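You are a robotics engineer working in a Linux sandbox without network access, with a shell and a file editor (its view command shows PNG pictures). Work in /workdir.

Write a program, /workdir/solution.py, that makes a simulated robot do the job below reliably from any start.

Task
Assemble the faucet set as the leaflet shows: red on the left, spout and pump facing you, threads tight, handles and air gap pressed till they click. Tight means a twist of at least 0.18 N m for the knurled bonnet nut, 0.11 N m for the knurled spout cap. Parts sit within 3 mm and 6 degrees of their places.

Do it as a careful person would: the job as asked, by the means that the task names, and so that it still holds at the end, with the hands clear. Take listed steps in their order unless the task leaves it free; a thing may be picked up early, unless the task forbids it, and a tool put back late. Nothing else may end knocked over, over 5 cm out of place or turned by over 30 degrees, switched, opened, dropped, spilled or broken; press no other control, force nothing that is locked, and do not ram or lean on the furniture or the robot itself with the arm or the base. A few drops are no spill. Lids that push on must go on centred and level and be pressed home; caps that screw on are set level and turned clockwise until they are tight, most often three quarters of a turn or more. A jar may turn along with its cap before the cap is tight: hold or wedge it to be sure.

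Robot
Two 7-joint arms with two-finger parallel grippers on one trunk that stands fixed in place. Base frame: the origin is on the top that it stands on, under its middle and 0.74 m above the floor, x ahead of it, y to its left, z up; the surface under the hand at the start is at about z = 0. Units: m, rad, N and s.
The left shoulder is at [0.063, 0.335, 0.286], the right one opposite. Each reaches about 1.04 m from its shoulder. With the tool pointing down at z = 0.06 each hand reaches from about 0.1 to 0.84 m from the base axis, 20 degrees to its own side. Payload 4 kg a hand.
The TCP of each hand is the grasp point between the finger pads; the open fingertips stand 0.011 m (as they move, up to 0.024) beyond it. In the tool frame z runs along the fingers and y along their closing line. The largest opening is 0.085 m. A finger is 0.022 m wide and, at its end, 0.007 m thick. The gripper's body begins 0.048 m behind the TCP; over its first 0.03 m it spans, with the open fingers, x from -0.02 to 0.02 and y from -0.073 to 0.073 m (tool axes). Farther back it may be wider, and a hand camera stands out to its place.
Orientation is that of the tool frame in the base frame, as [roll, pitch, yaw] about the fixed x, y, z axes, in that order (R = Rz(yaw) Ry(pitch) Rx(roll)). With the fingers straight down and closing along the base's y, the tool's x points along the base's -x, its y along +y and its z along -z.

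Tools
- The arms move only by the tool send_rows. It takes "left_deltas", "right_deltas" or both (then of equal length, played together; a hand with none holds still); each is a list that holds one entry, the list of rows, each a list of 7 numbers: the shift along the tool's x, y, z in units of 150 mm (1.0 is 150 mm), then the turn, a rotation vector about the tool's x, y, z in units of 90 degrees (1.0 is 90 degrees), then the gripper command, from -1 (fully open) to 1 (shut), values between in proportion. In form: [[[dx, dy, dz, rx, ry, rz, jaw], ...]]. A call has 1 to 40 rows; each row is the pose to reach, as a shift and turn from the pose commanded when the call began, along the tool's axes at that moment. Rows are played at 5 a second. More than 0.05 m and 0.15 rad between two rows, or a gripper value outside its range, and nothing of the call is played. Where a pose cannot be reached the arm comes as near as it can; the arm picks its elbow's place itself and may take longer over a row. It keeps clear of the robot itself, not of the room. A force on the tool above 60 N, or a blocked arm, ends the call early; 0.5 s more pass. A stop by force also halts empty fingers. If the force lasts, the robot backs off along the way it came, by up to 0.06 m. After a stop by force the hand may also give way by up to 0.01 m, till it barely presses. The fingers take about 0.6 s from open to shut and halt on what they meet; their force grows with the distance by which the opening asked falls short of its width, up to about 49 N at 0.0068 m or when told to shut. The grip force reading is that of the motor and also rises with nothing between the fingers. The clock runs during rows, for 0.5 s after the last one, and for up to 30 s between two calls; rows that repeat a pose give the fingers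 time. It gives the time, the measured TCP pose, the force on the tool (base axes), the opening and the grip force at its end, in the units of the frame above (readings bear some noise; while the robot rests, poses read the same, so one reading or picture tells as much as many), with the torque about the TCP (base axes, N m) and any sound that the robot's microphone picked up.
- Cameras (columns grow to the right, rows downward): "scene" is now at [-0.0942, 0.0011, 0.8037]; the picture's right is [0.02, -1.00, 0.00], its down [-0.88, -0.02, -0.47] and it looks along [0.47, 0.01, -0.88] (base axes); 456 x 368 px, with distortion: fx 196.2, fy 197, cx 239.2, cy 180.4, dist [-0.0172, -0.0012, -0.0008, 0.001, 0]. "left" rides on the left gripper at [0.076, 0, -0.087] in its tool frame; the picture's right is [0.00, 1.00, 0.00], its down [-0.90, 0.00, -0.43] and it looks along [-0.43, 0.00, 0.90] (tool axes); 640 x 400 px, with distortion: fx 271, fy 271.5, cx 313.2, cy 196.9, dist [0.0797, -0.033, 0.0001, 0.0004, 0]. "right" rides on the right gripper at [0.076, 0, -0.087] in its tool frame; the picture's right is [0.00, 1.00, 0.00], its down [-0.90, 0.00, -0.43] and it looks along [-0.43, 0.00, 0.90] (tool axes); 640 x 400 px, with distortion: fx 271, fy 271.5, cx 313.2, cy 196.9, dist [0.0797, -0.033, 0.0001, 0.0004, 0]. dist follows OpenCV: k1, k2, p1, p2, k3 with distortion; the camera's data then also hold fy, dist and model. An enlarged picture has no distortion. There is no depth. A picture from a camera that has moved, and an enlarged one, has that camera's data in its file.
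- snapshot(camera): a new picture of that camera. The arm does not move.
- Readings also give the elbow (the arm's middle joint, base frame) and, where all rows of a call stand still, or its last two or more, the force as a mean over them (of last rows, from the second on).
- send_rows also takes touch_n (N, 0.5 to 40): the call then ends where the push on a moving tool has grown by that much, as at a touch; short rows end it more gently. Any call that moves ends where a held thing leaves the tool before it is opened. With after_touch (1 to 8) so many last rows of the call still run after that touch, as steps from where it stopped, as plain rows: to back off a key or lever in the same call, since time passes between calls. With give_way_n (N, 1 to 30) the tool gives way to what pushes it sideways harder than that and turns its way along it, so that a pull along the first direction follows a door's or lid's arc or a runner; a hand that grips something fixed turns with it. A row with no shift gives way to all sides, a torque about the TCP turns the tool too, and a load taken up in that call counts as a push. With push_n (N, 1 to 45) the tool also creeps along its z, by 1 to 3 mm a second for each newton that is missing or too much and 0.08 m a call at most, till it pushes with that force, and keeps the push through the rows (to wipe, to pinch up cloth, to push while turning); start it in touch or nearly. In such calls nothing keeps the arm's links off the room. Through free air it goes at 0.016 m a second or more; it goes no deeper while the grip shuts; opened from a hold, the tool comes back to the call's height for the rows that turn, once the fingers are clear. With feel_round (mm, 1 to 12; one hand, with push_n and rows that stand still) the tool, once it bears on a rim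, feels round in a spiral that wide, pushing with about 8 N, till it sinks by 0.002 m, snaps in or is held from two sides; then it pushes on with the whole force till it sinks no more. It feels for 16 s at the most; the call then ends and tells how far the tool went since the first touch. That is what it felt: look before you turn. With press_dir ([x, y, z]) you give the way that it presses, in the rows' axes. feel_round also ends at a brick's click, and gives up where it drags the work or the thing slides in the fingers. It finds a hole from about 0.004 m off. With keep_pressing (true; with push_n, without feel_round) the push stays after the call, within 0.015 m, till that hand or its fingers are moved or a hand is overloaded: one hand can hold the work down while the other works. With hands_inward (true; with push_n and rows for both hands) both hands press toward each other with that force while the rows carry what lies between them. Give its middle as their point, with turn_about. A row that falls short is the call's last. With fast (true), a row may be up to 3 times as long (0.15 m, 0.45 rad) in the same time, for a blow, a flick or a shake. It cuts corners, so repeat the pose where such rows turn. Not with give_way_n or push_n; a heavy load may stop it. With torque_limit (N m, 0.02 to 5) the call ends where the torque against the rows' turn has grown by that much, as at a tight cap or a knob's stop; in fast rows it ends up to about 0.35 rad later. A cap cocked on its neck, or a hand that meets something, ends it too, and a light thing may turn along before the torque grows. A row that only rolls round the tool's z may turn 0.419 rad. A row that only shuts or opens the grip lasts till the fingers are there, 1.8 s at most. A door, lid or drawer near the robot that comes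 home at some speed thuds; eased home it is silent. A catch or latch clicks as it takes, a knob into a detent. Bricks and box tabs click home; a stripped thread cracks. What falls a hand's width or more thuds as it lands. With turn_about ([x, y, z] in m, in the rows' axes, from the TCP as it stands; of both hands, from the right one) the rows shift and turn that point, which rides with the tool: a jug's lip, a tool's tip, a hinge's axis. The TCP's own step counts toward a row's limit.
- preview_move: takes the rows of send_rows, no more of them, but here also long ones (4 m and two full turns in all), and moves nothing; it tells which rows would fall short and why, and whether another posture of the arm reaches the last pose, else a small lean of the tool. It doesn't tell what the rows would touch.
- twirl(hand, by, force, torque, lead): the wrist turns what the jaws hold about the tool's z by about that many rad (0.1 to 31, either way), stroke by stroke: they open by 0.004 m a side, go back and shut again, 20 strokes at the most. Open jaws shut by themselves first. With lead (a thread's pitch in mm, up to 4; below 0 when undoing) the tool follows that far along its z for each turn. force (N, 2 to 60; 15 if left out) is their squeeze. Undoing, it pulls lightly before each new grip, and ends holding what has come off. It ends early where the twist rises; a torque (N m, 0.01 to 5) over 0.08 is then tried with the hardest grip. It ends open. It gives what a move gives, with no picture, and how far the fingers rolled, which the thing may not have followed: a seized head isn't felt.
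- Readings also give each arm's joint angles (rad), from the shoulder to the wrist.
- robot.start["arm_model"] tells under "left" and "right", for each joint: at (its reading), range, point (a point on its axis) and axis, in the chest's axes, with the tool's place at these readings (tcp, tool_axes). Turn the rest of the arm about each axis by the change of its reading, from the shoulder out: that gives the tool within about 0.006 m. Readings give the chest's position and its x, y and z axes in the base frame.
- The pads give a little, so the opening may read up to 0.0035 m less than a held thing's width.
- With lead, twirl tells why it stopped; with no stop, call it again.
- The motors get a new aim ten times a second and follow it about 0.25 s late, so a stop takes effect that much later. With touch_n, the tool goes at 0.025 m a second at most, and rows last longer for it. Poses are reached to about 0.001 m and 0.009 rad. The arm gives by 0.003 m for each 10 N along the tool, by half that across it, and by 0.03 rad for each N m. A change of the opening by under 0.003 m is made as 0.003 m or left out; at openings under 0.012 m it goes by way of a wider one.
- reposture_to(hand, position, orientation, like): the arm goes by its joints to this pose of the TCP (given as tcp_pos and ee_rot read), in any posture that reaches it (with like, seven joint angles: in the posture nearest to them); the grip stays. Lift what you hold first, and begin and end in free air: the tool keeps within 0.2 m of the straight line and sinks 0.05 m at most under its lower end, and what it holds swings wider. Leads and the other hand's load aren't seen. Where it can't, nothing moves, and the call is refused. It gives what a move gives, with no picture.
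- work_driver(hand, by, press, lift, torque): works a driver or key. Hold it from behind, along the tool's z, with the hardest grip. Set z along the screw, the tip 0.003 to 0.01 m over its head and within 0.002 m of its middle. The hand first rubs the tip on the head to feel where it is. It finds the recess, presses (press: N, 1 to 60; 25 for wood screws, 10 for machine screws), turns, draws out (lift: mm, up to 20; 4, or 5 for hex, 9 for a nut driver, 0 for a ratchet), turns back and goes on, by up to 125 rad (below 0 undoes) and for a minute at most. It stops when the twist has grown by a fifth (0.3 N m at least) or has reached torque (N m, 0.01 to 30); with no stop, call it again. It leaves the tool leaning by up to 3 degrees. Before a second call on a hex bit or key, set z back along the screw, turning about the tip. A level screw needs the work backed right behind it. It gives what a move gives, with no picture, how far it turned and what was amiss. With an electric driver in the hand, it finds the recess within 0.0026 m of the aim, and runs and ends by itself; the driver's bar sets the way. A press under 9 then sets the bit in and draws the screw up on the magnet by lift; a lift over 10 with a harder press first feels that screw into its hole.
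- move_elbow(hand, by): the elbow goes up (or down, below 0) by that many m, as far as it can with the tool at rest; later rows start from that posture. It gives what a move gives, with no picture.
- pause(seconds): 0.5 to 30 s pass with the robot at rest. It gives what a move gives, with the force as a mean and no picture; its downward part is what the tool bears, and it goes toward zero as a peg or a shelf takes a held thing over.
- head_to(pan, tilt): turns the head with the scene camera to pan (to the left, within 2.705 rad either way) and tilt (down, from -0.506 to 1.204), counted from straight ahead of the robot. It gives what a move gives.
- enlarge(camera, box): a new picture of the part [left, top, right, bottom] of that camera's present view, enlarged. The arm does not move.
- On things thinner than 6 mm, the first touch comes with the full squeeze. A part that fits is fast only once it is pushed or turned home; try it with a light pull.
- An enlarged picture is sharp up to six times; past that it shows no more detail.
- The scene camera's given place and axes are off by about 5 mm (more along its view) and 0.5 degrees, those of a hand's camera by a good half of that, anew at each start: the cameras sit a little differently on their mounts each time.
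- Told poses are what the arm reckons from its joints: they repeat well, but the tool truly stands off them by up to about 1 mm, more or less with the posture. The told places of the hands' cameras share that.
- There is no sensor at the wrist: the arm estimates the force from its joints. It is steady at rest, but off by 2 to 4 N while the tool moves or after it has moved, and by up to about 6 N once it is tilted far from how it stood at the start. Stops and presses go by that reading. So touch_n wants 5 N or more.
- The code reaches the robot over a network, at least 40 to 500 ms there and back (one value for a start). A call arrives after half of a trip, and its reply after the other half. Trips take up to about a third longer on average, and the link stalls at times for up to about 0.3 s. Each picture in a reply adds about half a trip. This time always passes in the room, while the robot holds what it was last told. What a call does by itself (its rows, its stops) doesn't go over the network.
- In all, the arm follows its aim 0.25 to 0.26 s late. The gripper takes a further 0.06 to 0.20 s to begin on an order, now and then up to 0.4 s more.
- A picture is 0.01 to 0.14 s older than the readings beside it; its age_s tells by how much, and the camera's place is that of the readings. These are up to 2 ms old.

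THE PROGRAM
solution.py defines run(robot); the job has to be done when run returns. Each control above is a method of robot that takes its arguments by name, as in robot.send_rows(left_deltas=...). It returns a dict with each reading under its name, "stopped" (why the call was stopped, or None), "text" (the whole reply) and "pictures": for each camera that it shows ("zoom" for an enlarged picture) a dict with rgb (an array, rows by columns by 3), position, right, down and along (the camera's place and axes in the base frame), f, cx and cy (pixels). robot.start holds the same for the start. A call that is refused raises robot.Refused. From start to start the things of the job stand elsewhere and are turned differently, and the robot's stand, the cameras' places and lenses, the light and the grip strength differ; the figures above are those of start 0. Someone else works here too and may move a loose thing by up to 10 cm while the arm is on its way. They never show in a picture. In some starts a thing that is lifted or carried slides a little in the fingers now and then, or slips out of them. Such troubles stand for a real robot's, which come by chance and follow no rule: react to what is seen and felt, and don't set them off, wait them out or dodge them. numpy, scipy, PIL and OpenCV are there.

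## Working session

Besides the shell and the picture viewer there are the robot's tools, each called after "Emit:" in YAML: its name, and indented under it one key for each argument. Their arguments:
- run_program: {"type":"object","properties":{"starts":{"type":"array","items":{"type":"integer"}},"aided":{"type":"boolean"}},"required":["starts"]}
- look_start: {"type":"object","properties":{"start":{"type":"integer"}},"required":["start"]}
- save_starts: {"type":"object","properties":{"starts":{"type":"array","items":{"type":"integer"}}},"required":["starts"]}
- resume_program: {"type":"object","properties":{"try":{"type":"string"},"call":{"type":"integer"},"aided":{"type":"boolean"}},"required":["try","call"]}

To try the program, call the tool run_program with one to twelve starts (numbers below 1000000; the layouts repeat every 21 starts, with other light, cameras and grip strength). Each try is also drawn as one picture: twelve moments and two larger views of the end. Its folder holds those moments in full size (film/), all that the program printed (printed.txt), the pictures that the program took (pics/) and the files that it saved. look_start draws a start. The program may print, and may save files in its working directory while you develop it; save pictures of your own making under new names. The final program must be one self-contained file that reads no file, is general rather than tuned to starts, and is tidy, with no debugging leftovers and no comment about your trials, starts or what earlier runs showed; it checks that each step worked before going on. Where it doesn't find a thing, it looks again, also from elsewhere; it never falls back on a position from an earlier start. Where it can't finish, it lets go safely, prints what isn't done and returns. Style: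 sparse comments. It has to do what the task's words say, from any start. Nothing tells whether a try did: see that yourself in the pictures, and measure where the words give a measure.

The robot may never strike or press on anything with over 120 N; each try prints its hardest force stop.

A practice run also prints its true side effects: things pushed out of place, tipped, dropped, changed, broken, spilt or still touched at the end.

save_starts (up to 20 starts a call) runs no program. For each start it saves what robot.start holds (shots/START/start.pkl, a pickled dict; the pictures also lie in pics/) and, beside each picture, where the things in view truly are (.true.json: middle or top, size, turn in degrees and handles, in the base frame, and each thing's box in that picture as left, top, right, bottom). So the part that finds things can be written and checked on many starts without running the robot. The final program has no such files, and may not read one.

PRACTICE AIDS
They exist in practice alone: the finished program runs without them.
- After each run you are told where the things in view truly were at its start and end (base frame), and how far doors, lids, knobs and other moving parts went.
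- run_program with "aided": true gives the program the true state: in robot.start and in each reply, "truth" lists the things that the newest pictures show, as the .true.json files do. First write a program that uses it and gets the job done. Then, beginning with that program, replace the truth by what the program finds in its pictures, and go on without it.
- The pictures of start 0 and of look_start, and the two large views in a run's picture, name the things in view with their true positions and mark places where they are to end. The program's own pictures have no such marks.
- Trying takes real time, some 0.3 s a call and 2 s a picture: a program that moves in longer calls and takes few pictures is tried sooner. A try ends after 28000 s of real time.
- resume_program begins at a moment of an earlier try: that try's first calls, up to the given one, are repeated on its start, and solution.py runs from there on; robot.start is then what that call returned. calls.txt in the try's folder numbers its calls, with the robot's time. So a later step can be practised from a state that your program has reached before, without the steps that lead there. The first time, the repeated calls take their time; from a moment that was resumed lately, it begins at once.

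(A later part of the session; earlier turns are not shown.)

```bash
cd /workdir && wc -l src/* && cat src/70_fitter*
```

```text
   102 src/10_geom.py
   231 src/20_shapes.py
   167 src/25_parts.py
   355 src/30_vision.py
   197 src/40_arm.py
   356 src/50_bench.py
   323 src/60_worker.py
   383 src/70_fitter.py
  2114 total
# ---------------------------------------------------------------- the job

PITCH = 1.5


class Fitter(Worker):
    def __init__(self, robot):
        super().__init__(robot)
        self.done = []
        self.aimed = None       # the arm and tool pose of the present attempt

    def approach(self, part, seat):
        """Brings a hand close over the part, looking as it goes, until a plan fits what it sees."""
        bench, stuck = self.bench, 0
        for _ in range(8):
            if part.pose is None:
                self.seek(part)
            move = bench.plan(part, seat)
            if move.cost == np.inf:
                stuck += self.spot(self.overlook(part.middle * [1, 1, 0], 0.3), part)
                if stuck > 1 and seat and (other := bench.neighbour(part)):
                    self.move_aside(other)
                continue
            arm, before, self.aimed = move.arm, part.pose, (move.arm, move.take.tool)
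            self.travel(arm, move.take.hover, move.take.posture)
            if not self.spot(arm, part):
                bench.misses.append(self.aimed)
            elif move := bench.follow(move, part, before):
                before, rise = part.pose, np.clip(part.points()[:, 2].max() - move.take.tool[2, 3], 0, 0.04) + 0.02
                arm.jaws(move.take.opening)
                arm.go(shift(z=rise) @ move.take.entry, step=0.025)
                if not self.confirm(arm, part):
                    bench.misses.append(self.aimed)
                elif move := bench.follow(move, part, before):
                    return move
        part.lose(refute=True)
        raise Trouble('there is no way to take it')

    def reach_in(self, arm, tool):
        arm.aim = arm.pose
        if not arm.feel(self.bench.entry(tool, arm.opening)[0], tool):
            raise Trouble('the fingers met something on the way down')

    def draw_back(self, arm):
        arm.line(self.bench.entry(arm.aim, arm.opening)[0], step=0.012)

    def fetch(self, part, seat=True):
        """Takes the part up or, where it has no room for that, pushes it to where it has more."""
        move = self.approach(part, seat)
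        arm, part.handled = move.arm, True
        arm.jaws(move.take.opening)
        self.reach_in(arm, move.take.tool)
        if not move.width:
            start = arm.pose
            arm.feel(pose(move.slide) @ arm.aim, step=0.003, force=12)
            part.pose = pose((arm.pose - start)[:3, 3] - unit(move.slide) * 0.006) @ part.pose
            arm.line(pose(-unit(move.slide) * 0.004) @ arm.aim, step=0.004)
            self.draw_back(arm)
            return move
        if abs(arm.jaws(0) - move.width) > 0.0045:
            raise Trouble('the fingers did not get it')
        across = (inv(arm.pose) @ move.take.tool)[1, 3]
        arm.load, arm.held, arm.shown = part, shift(y=-across) @ inv(arm.pose) @ part.pose, None
        arm.go(shift(z=0.004) @ arm.aim, step=0.004)
        if move.slide.any() and not arm.feel(pose(move.slide) @ arm.aim, force=12):
            self.release(arm, move.take.opening)
            raise Trouble('it is caught under the deck')
        arm.go(shift(z=0.035) @ arm.aim, step=0.012)
        self.sight_load(arm)
        return move

    def move_aside(self, part):
        move = self.fetch(part, seat=False)
        if move.width:
            self.lay_down(move.arm)

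    def carry(self, arm, goals, rise):
        """Takes the load over the best of the goals; gives that goal and the opening to let go with."""
        put = self.bench.put(arm, self.bench.relief(arm.load), inv(arm.held), arm.width, goals, rise)
        if put.cost == np.inf:
            raise Trouble('it cannot be put there as it sits in the fingers')
        self.aimed, hover = (arm, put.tool), at_height(put.tool, put.hover[2, 3])
        q = arm.links.inverse(hover, put.posture, 1.0)[0]
        self.travel(arm, *((put.hover, put.posture) if q is None else (hover, q)))
        return put.tool @ arm.held, put.opening

    def release(self, arm, opening):
        part, arm.load = arm.load, None
        if part:
            part.pose = arm.pose @ arm.held
        arm.jaws(opening)
        self.draw_back(arm)

    def lay_down(self, arm):
        part = arm.load
        for _ in range(3):
            planned = arm.held
            goal, opening = self.carry(arm, self.bench.layings(part, self.bench.relief(part), planned), PUT_RISE)
            try:
                self.sight_load(arm)
            except Trouble:
                break
            if near(planned, arm.held, 0.004, 6 * DEG):
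                break
        arm.feel(part.shape.standing(goal, -0.008) @ inv(arm.held), step=0.003, force=7)
        self.release(arm, opening)
        part.pose = part.settled(part.pose, 0)

    def line_up(self, arm, part, goal):
        """Lowers the load by eye to just over its way in; gives the goal as seen, or None if the load slid."""
        planned, error = arm.held, pose()
        height = self.bench.place(part)[2, 3] + (part.entry + 6) * MM
        for doubt in (1.5, 0.6, 0.4, 0.4):
            self.sight_load(arm)
            if not near(planned, arm.held, 0.004, 6 * DEG):
                return None
            error = self.sight_place(arm, part, error, doubt)
            above = at_height(error @ goal, height)
            if near(part.pose, above, 0.0025, 2 * DEG):
                break
            arm.go(shift(z=0.015) @ above @ inv(arm.held), step=0.02)
            arm.feel(above @ inv(arm.held))
        return error @ goal

    def peck(self, arm):
        """Sets the load down lightly round about what stops it, until it finds its way in."""
        stop = arm.pose
        for i in range(1, 28):
            aside = pose(turn(EZ, 2.4 * i)[:3, 0] * 0.00062 * np.sqrt(i + 2)) @ stop
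            arm.play([at_height(arm.aim, stop[2, 3] + 0.002)] + [shift(z=up * MM) @ aside for up in (2, 2, 0, -2.4, -2.4)])
            if arm.pose[2, 3] < stop[2, 3] - 0.0009:
                return True
        return False

    def sink(self, arm, part, goal):
        """Lowers the load onto its place, giving way to what guides it; tells whether it got there."""
        home, tool = self.bench.place(part)[2, 3], goal @ inv(arm.held)
        let_fall = goal[2, 3] > home + 0.003
        slack = max(min((part.entry - part.stands_off) / 2, 6), part.sinks) * MM

        def excess():
            return (arm.pose @ arm.held)[2, 3] - max(goal[2, 3] + 0.003, home + part.stands_off * MM + slack)

        start, calm, bottom = arm.pose, arm.force, tool[2, 3] - (0 if let_fall else 0.003)
        arm.aim, planned, goals = start, arm.held, [at_height(tool, start[2, 3] - 0.004)]
        for _ in range(6):
            if arm.feel(*goals, at_height(tool, bottom), step=0.0025, force=6) and let_fall:
                arm.feel(shift(z=home - goal[2, 3]) @ arm.aim, step=0.0015, force=6)
                arm.line(shift(z=0.001) @ arm.aim)
                break
            before, goals = excess(), []
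            arm.push(9)
            side = (arm.force - calm) * [1, 1, 0]
            if excess() > 0:
                self.sight_load(arm)
            if excess() <= 0 or not near(planned, arm.held, np.inf, 4 * DEG):
                break
            if np.linalg.norm(side) > 3.5:
                arm.line(pose(side * 0.00015 + EZ * 0.001) @ arm.aim)
            elif excess() > before - 0.002 and not self.peck(arm):
                break
            tool = arm.aim
        self.sight_load(arm)
        if excess() > 0:
            arm.line(at_height(arm.aim, start[2, 3] + 0.01), step=0.008)
            self.sight_load(arm)
            return False
        return True

    def seat(self, arm, part):
        bench, blocked = self.bench, 0
        for _ in range(5):
            goal, opening = self.carry(arm, bench.seatings(part, bench.relief(part)), part.entry * MM + PUT_RISE)
            goal = self.line_up(arm, part, goal)
            if goal is None:
                continue
            if self.sink(arm, part, goal):
                self.release(arm, opening)
                part.pose = self.bench.seated(part, part.stands_off * MM)
                return self.check(arm, part, part.stands_off)
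            blocked += 1
            if blocked == 2:
                break
        raise Trouble('it does not go on')

    def inspect(self, arm, part, high=0.0):
        """Tells whether the part is seen to sit on its place, at most so many mm too high."""
        place = self.bench.place(part)
        for again in (False, True):
            if again:
                arm = self.overlook(part.middle, 0.24)
            view = self.look(arm, box_around(part.points(0.01), 0.008), part)
            frame = pose(place[:3, 3] + EZ * (part.middle - place[:3, 3]))
            trials = [(part.pose, spreads(1.5, 1.5, 1.5, 0.7, 0.7, 3)), (part.pose, spreads(4, 4, 4, 5, 5, 8))]
            trials += [(shift(z=rise) @ part.pose, spreads(4, 4, 4, 6, 6, 10)) for rise in (0.008, 0.016)]
            trials += [(part.pose @ turn(EZ, yaw * DEG), spreads(2, 2, 2, 1, 1, 10)) for yaw in (20, -20, 40, -40) if part.order]
            seen = match(view, part.shape, trials, frame, 0.12)
            off = inv(place) @ seen.pose
            if seen.plausible() and np.less([np.hypot(*off[:2, 3]), off[2, 3], lean_of(off)],
                                          [0.006, (high + 3) * MM, 4 * DEG]).all():
                part.pose = seen.pose
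                part.pose = self.bench.seated(part, high * MM)
                return True
        if seen.plausible():
            part.pose = seen.pose
        return False

    def check(self, arm, part, high=0.0):
        part.fitted = self.inspect(arm, part, high)
        if not part.fitted:
            raise Trouble('it does not sit right')

    def come_over(self, part, grips, turns=(0.0,)):
        """Brings a hand over the fitted part, for a grip with room for these turns; gives the tool's goal."""
        bench, options = self.bench, []
        relief = bench.relief(part)
        for arm, grip, S in itertools.product(self.arms, grips, part.twins):
            T = part.pose @ S @ grip.tool
            stances = [bench.stance(arm, relief, about(part.pose[:3, 3], turn(EZ, a)) @ T, grip.width, 0.08, (0.005,))
                       for a in turns]
            cost = max(stance.cost for stance in stances) + grip.cost + (arm is not self.active)
            if cost < np.inf:
                options.append((cost + 0.2 * np.abs(stances[0].posture - arm.joints).sum(), arm, stances[0]))
        if not options:
            raise Trouble('there is no room to get at it')
        _, arm, stance = min(options, key=lambda option: option[0])
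        self.aimed = arm, stance.tool
        self.travel(arm, stance.hover, stance.posture)
        error = self.sight_place(arm, part)
        arm.jaws(stance.opening)
        arm.go(shift(z=0.005) @ error @ stance.entry, step=0.02)
        return arm, error, error @ stance.tool

    def screw(self, part, by):
        """Screws the part down or, below 0, up; tells whether it got tight and how far the fingers rolled."""
        grip = cheapest(part.grips)
        grip = dataclasses.replace(grip, tool=shift(z=0.002) @ grip.tool)
        arm, _, tool = self.come_over(part, [grip], (0, 1.0, -1.0))
        self.reach_in(arm, tool)
        rolled = 0
        for _ in range(4 if by > 0 else 1):
            arm.call('twirl', hand=arm.name, by=by, force=20, torque=part.torque * (1 if by > 0 else 3),
                     lead=np.sign(by) * PITCH)
            rolled += abs(self.cell.reading.get('fingers rolled', 0))
            if tight := 'rose to the torque' in self.cell.reading['text']:
                break
        self.release(arm, grip.width + 0.012)
        return tight, rolled

    def tighten(self, part):
        tight, rolled = self.screw(part, 30)
        part.pose = self.bench.seated(part)
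        if not tight:
            self.check(self.active, part, part.stands_off)
            raise Trouble('it does not get tight')
        if rolled < 10 and not self.inspect(self.active, part):
            self.screw(part, -22)
            part.fitted = False
            raise Trouble('it jammed on its thread')

    def press(self, part):
        tips = Grip(shift(z=part.shape.hull()[:, 2].max()) @ downward() @ shift(z=-tip_reach(0)), 0, 0, True)
        arm, _, tool = self.come_over(part, [tips])
        arm.feel(shift(z=-0.01) @ tool, step=0.003, force=7)
        for force in (30, 45):
            if not self.cell.clicked:
                arm.push(force)
        if not self.cell.clicked:
            arm.line(shift(z=-0.018) @ arm.aim, step=0.001)
        arm.aim = arm.pose
        arm.line(shift(z=0.045) @ arm.aim, step=0.015)
        arm.jaws(OPEN)
        part.pose = self.bench.seated(part)
        if not self.cell.clicked:
            self.check(arm, part, part.stands_off)
            raise Trouble('it did not click')

    def face(self, part):
        """Swivels the part until it stands as in the leaflet; tells whether that was needed."""
        for turned in range(4):
            angle = wrap(yaw_of(self.bench.place(part)) - yaw_of(part.pose), 2 * np.pi / part.order)
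            if abs(angle) < 3 * DEG:
                return turned > 0
            arm, error, tool = self.come_over(part, [grip for grip in part.grips if grip.seats], np.linspace(0, angle, 4))
            self.reach_in(arm, tool)
            width, swivel = arm.jaws(0), about(apply(error, part.pose[:3, 3]), turn(EZ, angle / 20))
            arm.play([np.linalg.matrix_power(swivel, i + 1) @ tool for i in range(20)], touch_n=15)
            part.pose = arm.pose @ inv(tool) @ part.pose
            self.release(arm, width + 0.01)
            part.pose = self.bench.seated(part, part.stands_off * MM)
            self.check(arm, part, part.stands_off)
        raise Trouble('it does not turn as the leaflet shows')

    def install(self, part):
        for _ in range(5):
            if part.fitted:
                break
            move = self.fetch(part)
            self.cell.clicked = False
            if move.seats:
                self.seat(move.arm, part)
            elif move.width:
                self.lay_down(move.arm)
        if not part.fitted:
            raise Trouble('it cannot be taken in a way that fits')
        if part.order == 1 or part.order == 4 and not self.cell.clicked:
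            self.face(part)
        if part.torque:
            self.tighten(part)
        if part.clicks and not self.cell.clicked:
            self.press(part)

    def review(self):
        """Looks the finished faucet over and turns back what has swung aside."""
        named = {part.name: part for part in self.bench.parts}
        for part in (named['spout'], named['soap pump']):
            if not self.inspect(self.overlook(part.middle, 0.24), part):
                raise Trouble(f'the {part.name} is not seen in its place')
            if self.face(part) and part is named['spout']:
                self.tighten(named['spout cap'])

    def let_go(self):
        """Frees the hand at work, laying down what it holds or looking where that has fallen."""
        arm = self.active
        if arm is None or self.bench.pose is None:
            return
        part = arm.load
        if part and arm.width > 0.003:
            self.lay_down(arm)
            return
        self.release(arm, min(arm.width + 0.01, OPEN))
        if part and np.hypot(*(part.pose - self.bench.place(part))[:2, 3]) < 0.05:
            part.pose = guess = self.bench.seated(part, part.stands_off * MM)
            part.fitted = self.inspect(self.overlook(part.middle, 0.24), part, part.stands_off)
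            if part.pose is not guess:
                return
        if part:
            part.lose()

    def persist(self, name, step, *arguments):
        """Tries a step until it has worked, clearing up after each failure."""
        for attempt in range(9):
            try:
                if attempt:
                    self.let_go()
                step(*arguments)
                self.done.append(name)
                return
            except Exception as trouble:
                print(f'{name}: {trouble}')
                self.bench.misses += [self.aimed] * (self.aimed is not None)
                self.aimed = None
        raise Trouble(f'gave up on the {name}')

    def give_up(self):
        """Lays down what a hand still holds or, failing that, lowers it until it touches and lets go."""
            self.let_go()
        for arm in [arm for arm in self.arms if arm.load]:
            with contextlib.suppress(Trouble):
                arm.feel(at_height(arm.aim, 0))
            self.release(arm, min(arm.width + 0.01, OPEN))

    def clear_hands(self):
        for arm in sorted(self.arms, key=lambda arm: arm is not self.active):
            self.park(arm)

    def work(self):
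        steps = [('survey', self.survey), *[(part.name, self.install, part) for part in self.bench.parts],
                 ('last look', self.review)]
        try:
            self.persist('start', self.clear_hands)
            for step in steps:
                self.persist(*step)
        except Trouble as trouble:
            print(f'Not done, since it {trouble}:', ', '.join(name for name, *_ in steps if name not in self.done))
            self.give_up()
        with contextlib.suppress(Trouble):
            self.persist('end', self.clear_hands)


def run(robot):
    Fitter(robot).work()
```

```bash
cd /workdir && cat src/60_worker*
```

```text
# ---------------------------------------------------------------- moving and looking

class Worker:
    """Moves the hands over the bench and keeps its picture of the bench up to date."""

    def __init__(self, robot):
        self.cell = Cell(robot)
        self.arms = self.cell.arms
        self.bench = Bench(self.arms)
        self.active = None
        self.posts = []     # the survey's stations: arm, tool pose, posture, and views with the points that they show

    def lifted(self, arm, arcs):
        """The arcs, lifted over whatever stands in their way; first those that keep low and off the robot's columns."""
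        relief, options = self.bench.relief(arm.load, columns=False), []
        hand = np.vstack([hand_points(arm.width), hand_points(arm.opening)])
        load = apply(arm.held, arm.load.shape.hull()) if arm.load else np.zeros((0, 3))
        for arc in arcs:
            lifts = [max(relief.sunk(apply(T, np.vstack([hand, load])), 0.024) + 0.02, 0) for T in arc]
            route = [shift(z=lift) @ T for lift, T in zip(ndimage.maximum_filter1d(lifts, 3), arc)]
            brushes = sum(self.bench.body.sunk(apply(T, hand), 0.024) > 0 for T in route)
            strikes = sum(self.bench.body.sunk(apply(T, load), 0.008) > 0 for T in route)
            options.append((max(*lifts, 0.15) + 0.03 * brushes + strikes, route))
        return [route for _, route in sorted(options, key=lambda option: option[0])]

    def routes(self, arm, T, q):
        """Ways to T along arcs of the joints."""
        half = (arm.joints + q) / 2
        middle = arm.links.forward(half)[0]
        vias = [arm.links.inverse(pose((0.42, y, 0.33), R), half, 1.0)[0] for y in (middle[1, 3] / 2, 0.25 * arm.side)
                for R in (middle[:3, :3], downward(yaw_of(middle))[:3, :3])]
        arcs = [[arm.links.forward(a + (b - a) * t)[0] for a, b in zip(postures, postures[1:])
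                 for t in np.linspace(0, 1, int(np.abs(b - a).max() / 0.08) + 2)]
                for postures in [(arm.joints, q)] + [(arm.joints, via, q) for via in vias if via is not None]]
        return [route + [T] for route in self.lifted(arm, [[arm.aim, *arc[1:-1], T] for arc in arcs])]

    def escapes(self, arm):
        """Short ways out of a corner, towards open space."""
        way = (0.42, 0.2 * arm.side, 0.42) - arm.aim[:3, 3]
        out = unit((arm.aim[:3, 3] - arm.links.shoulder) * [1, 1, 0])
        steps = [way * (0.45, 0.45, 0.8), 0.1 * out + 0.03 * EZ, 0.1 * EX + 0.03 * EZ, 0.1 * unit(way * [1, 1, 0]), 0.08 * EZ]
        return self.lifted(arm, [[pose(step * t) @ arm.aim for t in np.linspace(0, 1, 6)] for step in steps])

    def travel(self, arm, T, q, opening=OPEN):
        def move(*poses, step=0.045):
            arrived = arm.line(*poses, step=step)
            if self.cell.reading['stopped']:
                raise Trouble('the arm met something on its way')
            return arrived

        if self.active not in (None, arm):
            self.park(self.active)
        self.active = arm
        move(*self.lifted(arm, [[arm.aim]])[0], step=0.03)
        if not arm.load:
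            arm.opening = opening
        for _ in range(4):
            route = next(filter(arm.reaches, self.routes(arm, T, q)), None)
            if route and move(*route):
                break
            move(*next(filter(arm.reaches, self.escapes(arm)), [arm.aim]))
        else:
            if not (arm.jump(at_height(T, max(T[2, 3], 0.4)), q) and move(T)):
                raise Trouble('the arm did not get there')
        if np.abs(arm.joints - q).max() > 0.8:
            arm.jump(T, q)

    def park(self, arm):
        T = shift(0.2, 0.62 * arm.side, 0.42) @ downward(0.6 * arm.side)
        self.active = arm
        self.travel(arm, T, arm.links.inverse(T, arm.joints)[0])
        self.active = None

    def look(self, arm, points, *ignored):
        """A view of the points, knowing what hides them: the robot, its load and other things."""
        view = self.cell.photograph(arm.name, arm.pose @ arm.camera, points)
        if arm.load:
            arm.load.pose = arm.pose @ arm.held
        view.robot = view.depths([(finger_shape(arm.width), arm.pose), (limb_shape(600), pose()),
                                  *self.arms[0].limbs, *self.arms[1].limbs])
        things, k = view.depths(self.bench.things(*ignored)), 2 * int(0.003 * view.f / view.project(points)[1].mean()) + 1
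        view.front = np.min([view.robot, things, cv2.erode(things, np.ones((k, k), np.uint8)) + 0.01], axis=0)
        return view

    def overlook(self, point, height, arms=None, yaws=range(-180, 180, 30), slant=pose()):
        """Brings a camera to a new place over the point, looking down past the fingers; gives its arm."""
        relief, options = self.bench.relief(), []
        for arm, yaw, lean, more in itertools.product(arms or self.arms, yaws, (0, 10, 20, 30), (0, 0.08)):
            inward = unit((arm.links.shoulder - point) * [1, 1, 0])
            T = (pose(point) @ slant @ turn(np.cross(EZ, inward), lean * DEG) @ shift(z=height + more)
                 @ downward(yaw * DEG, -13 * DEG) @ pose(-arm.camera[:3, 3]))
            q, strain = arm.links.inverse(T, arm.joints)
            if q is not None and relief.sunk(apply(T, hand_points(OPEN)), 0.024) < -0.02:
                cost = strain + lean / 10 + 60 * more + 0.1 * np.abs(q - arm.joints).sum() + (arm is not self.active)
                options.append((cost + 9 * near(T, arm.pose, 0.06, 1.0), arm, T, q))
        if not options:
            raise Trouble('no camera gets there')
        _, arm, T, q = min(options, key=lambda option: option[0])
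        self.travel(arm, T, q)
        return arm

    def find_deck(self):
        """Finds the deck roughly, with the head's camera."""
        bench, whole = self.bench, Shape(2)
        whole.skin = np.vstack([bench.deck.skin, bench.valve.skin[::4]])
        for pan in (0.0, 0.45, -0.45):
            self.cell.call('head_to', pan=pan, tilt=1.05)
            eye = eye_of(self.cell.call('snapshot', camera='scene')['pictures']['scene'])
            middle = eye[:3, 3] - eye[:3, 2] * eye[2, 3] / eye[2, 2]
            view = self.cell.photograph('scene', eye, box_around(middle, (0.21, 0.42, 0)))
            for _, T in Plan(view, middle, (0.25, 0.4)).search(whole, pose(), np.arange(-45, 46, 3) * DEG, 2):
                T = fit(view, [(bench.valve, T), (bench.deck, T)], spreads(6, 6, 2, 0.1, 0.1, 2), T) @ T
                colour, share = colouring(view, bench.valve, T)
                if agreement(view, [(bench.valve, T)]) * colour > 0.3 and share > 0.9:
                    bench.pose = shift(*T[:2, 3]) @ turn(EZ, yaw_of(T))
                    return
        raise Trouble('the deck is not to be seen')

    def find_mount(self, arm):
        """Finds how the camera sits on the hand, from the edges of the open pads."""
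        for x in (-0.15, -0.12, 0.1):
            self.overlook(apply(self.bench.pose, (x, 0.3 * arm.side, 0)), 0.42, [arm])
            tool, pads = arm.pose, pad_shape(arm.width)
            view = self.look(arm, apply(tool, box_around((0, 0, 0), (0.012, OPEN / 2 + 0.015, 0.02))))
            view.front = view.depths([])
            frame, spread = pose(tool[:3, 3], view.eye[:3, :3]), spreads(2, 2, 3, 0.25, 0.25, 0.25)
            starts = [pose(depth * MM * view.eye[:3, 2]) @ tool for depth in (0, -4, 4)]
            seen = [fit(view, [(pads, T)], spread, frame, rounds=(1, 0.4, 0.15, 0, 0)) @ T for T in starts]
            scores = [agreement(view, [(pads, T)], 0) for T in seen]
            if max(scores) > 0.6:
                self.cell.mounts[arm.name] = (self.cell.mounts[arm.name] @ inv(view.eye) @ tool
                                              @ inv(seen[np.argmax(scores)]) @ view.eye)
                return
        raise Trouble('the hand camera does not show its fingers')

    def sight_deck(self, arm):
        """The deck's x, y and yaw, as the arm's camera sees them from opposite sides."""
        bench = self.bench
        for yaw in (0, 180):
            self.overlook(apply(bench.pose, (0, 0, 0.1)), 0.3, [arm], range(yaw - 45, yaw + 46, 15))
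            view = self.look(arm, apply(bench.pose, box_around((0, 0, 0.11), (0.05, 0.21, 0.03))))
            view.front = view.robot
            T = bench.pose
            for far, angle in ((5, 2.5), (2, 1), (0.7, 0.3)):
                T = fit(view, [(bench.valve, T), (bench.deck, T)], spreads(far, far, 0.3, 0.05, 0.05, angle), T) @ T
            if agreement(view, [(bench.valve, T), (bench.deck, T)]) > 0.5:
                yield *T[:2, 3], yaw_of(T)

    def guesses(self, view, parts, fallen=False):
        """Poses of the parts in the view, each with its merit."""
        bench, plan, found = self.bench, Plan(view, *view.footprint()), []
        levels = LEVELS if fallen and view.pixels(apply(bench.pose, bench.deck.hull(0.02)))[2].any() else LEVELS[:1]
        lies = [(part, level, shift(z=level) @ part.resting(rest)) for part in parts
                for rest in part.rests[:None if fallen else part.usual] for level in levels]
        for part, level, T in lies + [(part, 0, T) for part in parts for T in part.stands]:
            for score, guess in plan.search(part.shape, T, part.yaws(T), 3):
                points = apply(guess, part.shape.hull())
                if level not in bench.levels(points.mean(0)):
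                    continue
                seen = match(view, part.shape, [(guess, spreads(3, 3, 0.5, 0.3, 0.3, 4))], rounds=(1, 0))
                if seen.plausible(0.42) and seen.share > 0.15:
                    refuted = any(np.linalg.norm(seen.pose[:3, 3] - place) < 0.025 for place in part.refuted)
                    doubt = 0.2 * (refuted or bench.amid_clutter(points)) + 0.1 * (level > 0)
                    found.append((seen.likeness * (score * seen.colour * seen.share) ** 0.3 - doubt, part, seen.pose, view))
        return found

    def identify(self, guesses, least=0.36):
        """Gives each part the best pose that no other explains better."""
        for merit, part, T, view in sorted(guesses, key=lambda guess: -guess[0]):
            if part.pose is None and merit > least:
                points, others = apply(T, part.shape.hull(0.006)), [p for p in self.bench.parts if p.pose is not None]
                covered = view.depths([(p.shape, p.pose) for p in others if not p.fitted])[view.pixels(points)[0]] < 8
                if covered.mean() < 0.6 and all((cKDTree(p.points(0.006)).query(points)[0] < 0.008).mean() < 0.25
                                                for p in others):
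                    self.bench.locate(part, T)

    def survey(self):
        bench, decks, self.posts = self.bench, [], []
        self.find_deck()
        for arm in self.arms:
            self.find_mount(arm)
            decks += self.sight_deck(arm)
            if decks:
                x, y, yaw = np.mean(decks, axis=0)
                bench.pose = shift(x, y) @ turn(EZ, yaw)
            for y in (0.15 * arm.side, 0.43 * arm.side):
                self.overlook(apply(bench.pose, (0.02, y, 0)), 0.47, [arm], [90 * arm.side + d for d in (0, -10, 10)])
                boxes = [apply(bench.pose, box_around((x, y, 0), (0.25, 0.17, 0))) for x in (-0.1, 0.16)]
                self.posts.append((arm, arm.aim, arm.joints, [(self.look(arm, box), box) for box in boxes]))
        if not decks:
            raise Trouble('the valve body is not where it seemed to be')
        views = [view for *_, sights in self.posts for view, _ in sights]
        self.identify([guess for view in views for guess in self.guesses(view, bench.parts)])
        for view in views:
            bench.note(view)
            parts = view.depths([(p.shape, p.pose) for p in bench.parts if p.pose is not None])
            view.tones[cv2.erode(parts, np.ones((7, 7), np.uint8)) < 8] = 9
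            view.colours = None

    def revisits(self, parts, around):
        """Guesses from the survey's stations, the nearest first; fallen parts count only where something has changed."""
        for arm, T, q, sights in sorted(self.posts, key=lambda post: abs(post[3][0][1][:, 1].mean() - around[1])):
            self.travel(arm, T, q)
            found = []
            for earlier, box in sights:
                view = self.look(arm, box)
                found += self.guesses(view, parts)
                view.keep_new(earlier)
                found += self.guesses(view, parts, True)
            yield found

    def scans(self, parts, around):
        """Guesses from all over the bench and in under the deck, the likeliest places first."""
        bench = self.bench
        looks = [((x, y, 0), 0.44, 0, 0.18) for x in (-0.22, 0.04, 0.28) for y in (-0.45, -0.15, 0.15, 0.45)]
        looks += [((0.04 * side, y, 0), 0.34, 42 * side, 0.12) for side in (-1, 1) for y in (-0.11, 0.11)]
        looks = [(apply(bench.pose, point), *rest) for point, *rest in looks]
        looks.sort(key=lambda look: bench.bare[cells(box_around(look[0], (0.08, 0.1, 0)))].mean() + abs(look[2])
                   if around is None else np.linalg.norm(look[0] - around))
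        for point, height, slant, half in looks:
            with contextlib.suppress(Trouble):
                arm = self.overlook(point, height, slant=turn(bench.pose[:3, 1], slant * DEG))
                view = self.look(arm, box_around(point, (half, half, 0)))
                yield self.guesses(view, parts, True)
                bench.note(view)

    def seek(self, part):
        """Looks for the part, however it lies; a doubtful find counts only after a whole round."""
        part.lose()
        parts = [p for p in self.bench.parts if p.pose is None and (p is part or p.last is None)]
        for search in [self.revisits] * (part.last is not None) + [self.scans]:
            found = []
            for guesses in search(parts, part.last):
                found += guesses
                self.identify(found, 0.62)
                if part.pose is not None:
                    return
            self.identify(found)
            if part.pose is not None:
                return
        raise Trouble(f'the {part.name} is nowhere to be seen')

    def tumbles(self, view, part):
        """Fits of the part in each way that it can lie, where the view shows its middle."""
        eye, middle, level = view.eye[:3, 3], part.middle, self.bench.level(part)
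        for rest in part.rests:
            T = shift(z=level) @ part.resting(rest)
            over = eye + (middle - eye) * (eye - apply(T, part.shape.hull().mean(0)))[2] / (eye - middle)[2]
            yaws = part.yaws(T)
            for yaw in yaws[::len(yaws) // 14 + 1]:
                yield match(view, part.shape, [(shift(*over[:2]) @ turn(EZ, yaw) @ T, spreads(4, 4, 0.3, 0.3, 0.3, 10))])

    def confirm(self, arm, part):
        """Looks closely at the part where it was last seen; tells whether it is there."""
        bench, close = self.bench, spreads(3, 3, 0.3, 0.3, 0.3, 3)
        view = self.look(arm, box_around(part.points(0.01), 0.02 if part.handled else 0.008), part)
        flat = part.settled(part.pose, bench.level(part))
        trials = [(flat, close)] * int(near(flat, part.pose, 0.008, 10 * DEG))
        trials += [(part.pose, close), (part.pose, spreads(4, 4, 2, 5, 5, 5))]
        seen = match(view, part.shape, trials + [(part.pose, spreads(8, 8, 5, 12, 12, 12))] * part.handled)
        if part.handled:
            other = match(view, part.shape, [(max(self.tumbles(view, part), key=lambda seen: seen.weight).pose, close)])
            seen = other if other.weight > seen.weight + 0.2 and other.plausible() else seen
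        for twin in [p for p in bench.parts if p.plain and part.plain and p is not part and not p.fitted]:
            other = match(view, twin.shape, [(at_height(seen.pose, 0), spreads(5, 5, 0.5, 0.3, 0.3, 3))])
            if other.plausible(max(seen.edge + 0.1, 0.6)):
                bench.locate(twin, other.pose)
                return False
        if there := seen.plausible(0.5) and seen.weight > (4.2 if part.plain else 2.5):
            bench.locate(part, seen.pose)
        return there

    def spot(self, arm, part):
        """Looks at the part and its surroundings, and for it if it has gone; tells whether it is in view."""
        if not self.confirm(arm, part):
            part.lose(refute=True)
            self.seek(part)
            return False
        self.bench.note(self.look(arm, box_around(part.points(0.02), (0.11, 0.11, 0)), part))
        return True

    def sight_load(self, arm):
        """Measures how the part sits in the fingers."""
        part, tool = arm.load, arm.pose
        points = apply(arm.held, part.shape.hull(0.008))
        view = self.look(arm, apply(tool, box_around(points[np.abs(points[:, 0]) < 0.08], 0.008)), part)
        frame, spread = tool @ shift(z=0.008), spreads(1.5, 0.3, 2, 0.5, 3, 0.5)
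        fresh = arm.shown is None
        before = arm.held if fresh else arm.shown
        trials = [(tool @ before, spreads(1.5, 0.5, 1.5, 0.4, 1, 0.7) if fresh else spread / 30), (tool @ before, spread)]
        trials += [(frame @ turn(EY, tilt * DEG) @ inv(frame) @ tool @ before, 2.5 * spread) for tilt in (0, 15, -15, 35, -35)]
        seen = match(view, part.shape, trials, frame, 0.08)
        if seen.share < 0.15:
            return
        changed = fresh or seen.trial > 0
        if seen.trial > 1:
            seen = match(view, part.shape, [(seen.pose, spread)], frame)
        if seen.edge < 0.4 or seen.colour < 0.1:
            raise Trouble('it cannot be made out in the fingers')
        if changed:
            # The camera judges distance poorly, so a change along its line of sight counts for less.
            arm.shown, grasp = inv(tool) @ seen.pose, EZ * 0.008
            ray, moved = unit(grasp - arm.camera[:3, 3]), (apply(arm.shown @ inv(before), grasp) - grasp) / MM
            doubt = np.diag([1.5, 0.3, 0.5] if fresh else [2, 1, 2]) + np.outer(*[np.cross(ray, np.cross(moved, ray))] * 2)
            noise = 0.04 * np.eye(3) + (3 if fresh else 1) * np.outer(ray, ray)
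            unheeded = noise @ np.linalg.solve(doubt + noise, moved) * MM
            arm.held = pose((arm.held - before)[:3, 3] - unheeded) @ arm.shown
        part.pose = tool @ arm.held

    def sight_place(self, arm, part, error=pose(), doubt=1.5):
        """By how much the part's place, as the camera sees it from here, is off its reckoned pose."""
        bench = self.bench
        centre = bench.place(part)[:3, 3] + EZ * part.entry * MM / 2
        view = self.look(arm, box_around(centre, (0.035, 0.035, 0.015 + part.entry * MM / 2)))
        firm = [p for p in bench.parts if p.fitted and p is not part and p.order not in (1, 2)]
        view.front = np.minimum(view.robot, view.depths([(p.shape, p.pose) for p in bench.parts
                                                         if p not in firm and p.pose is not None]))
        things = [(bench.valve, bench.pose), (bench.deck, bench.pose)] + [(p.shape, p.pose) for p in firm]
        found = fit(view, [(shape, error @ T) for shape, T in things],
                    spreads(doubt, doubt, 0.2, 0.02, 0.02, 0.1), pose(centre)) @ error
        return found if agreement(view, [(shape, found @ T) for shape, T in things]) > 0.4 else error
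```

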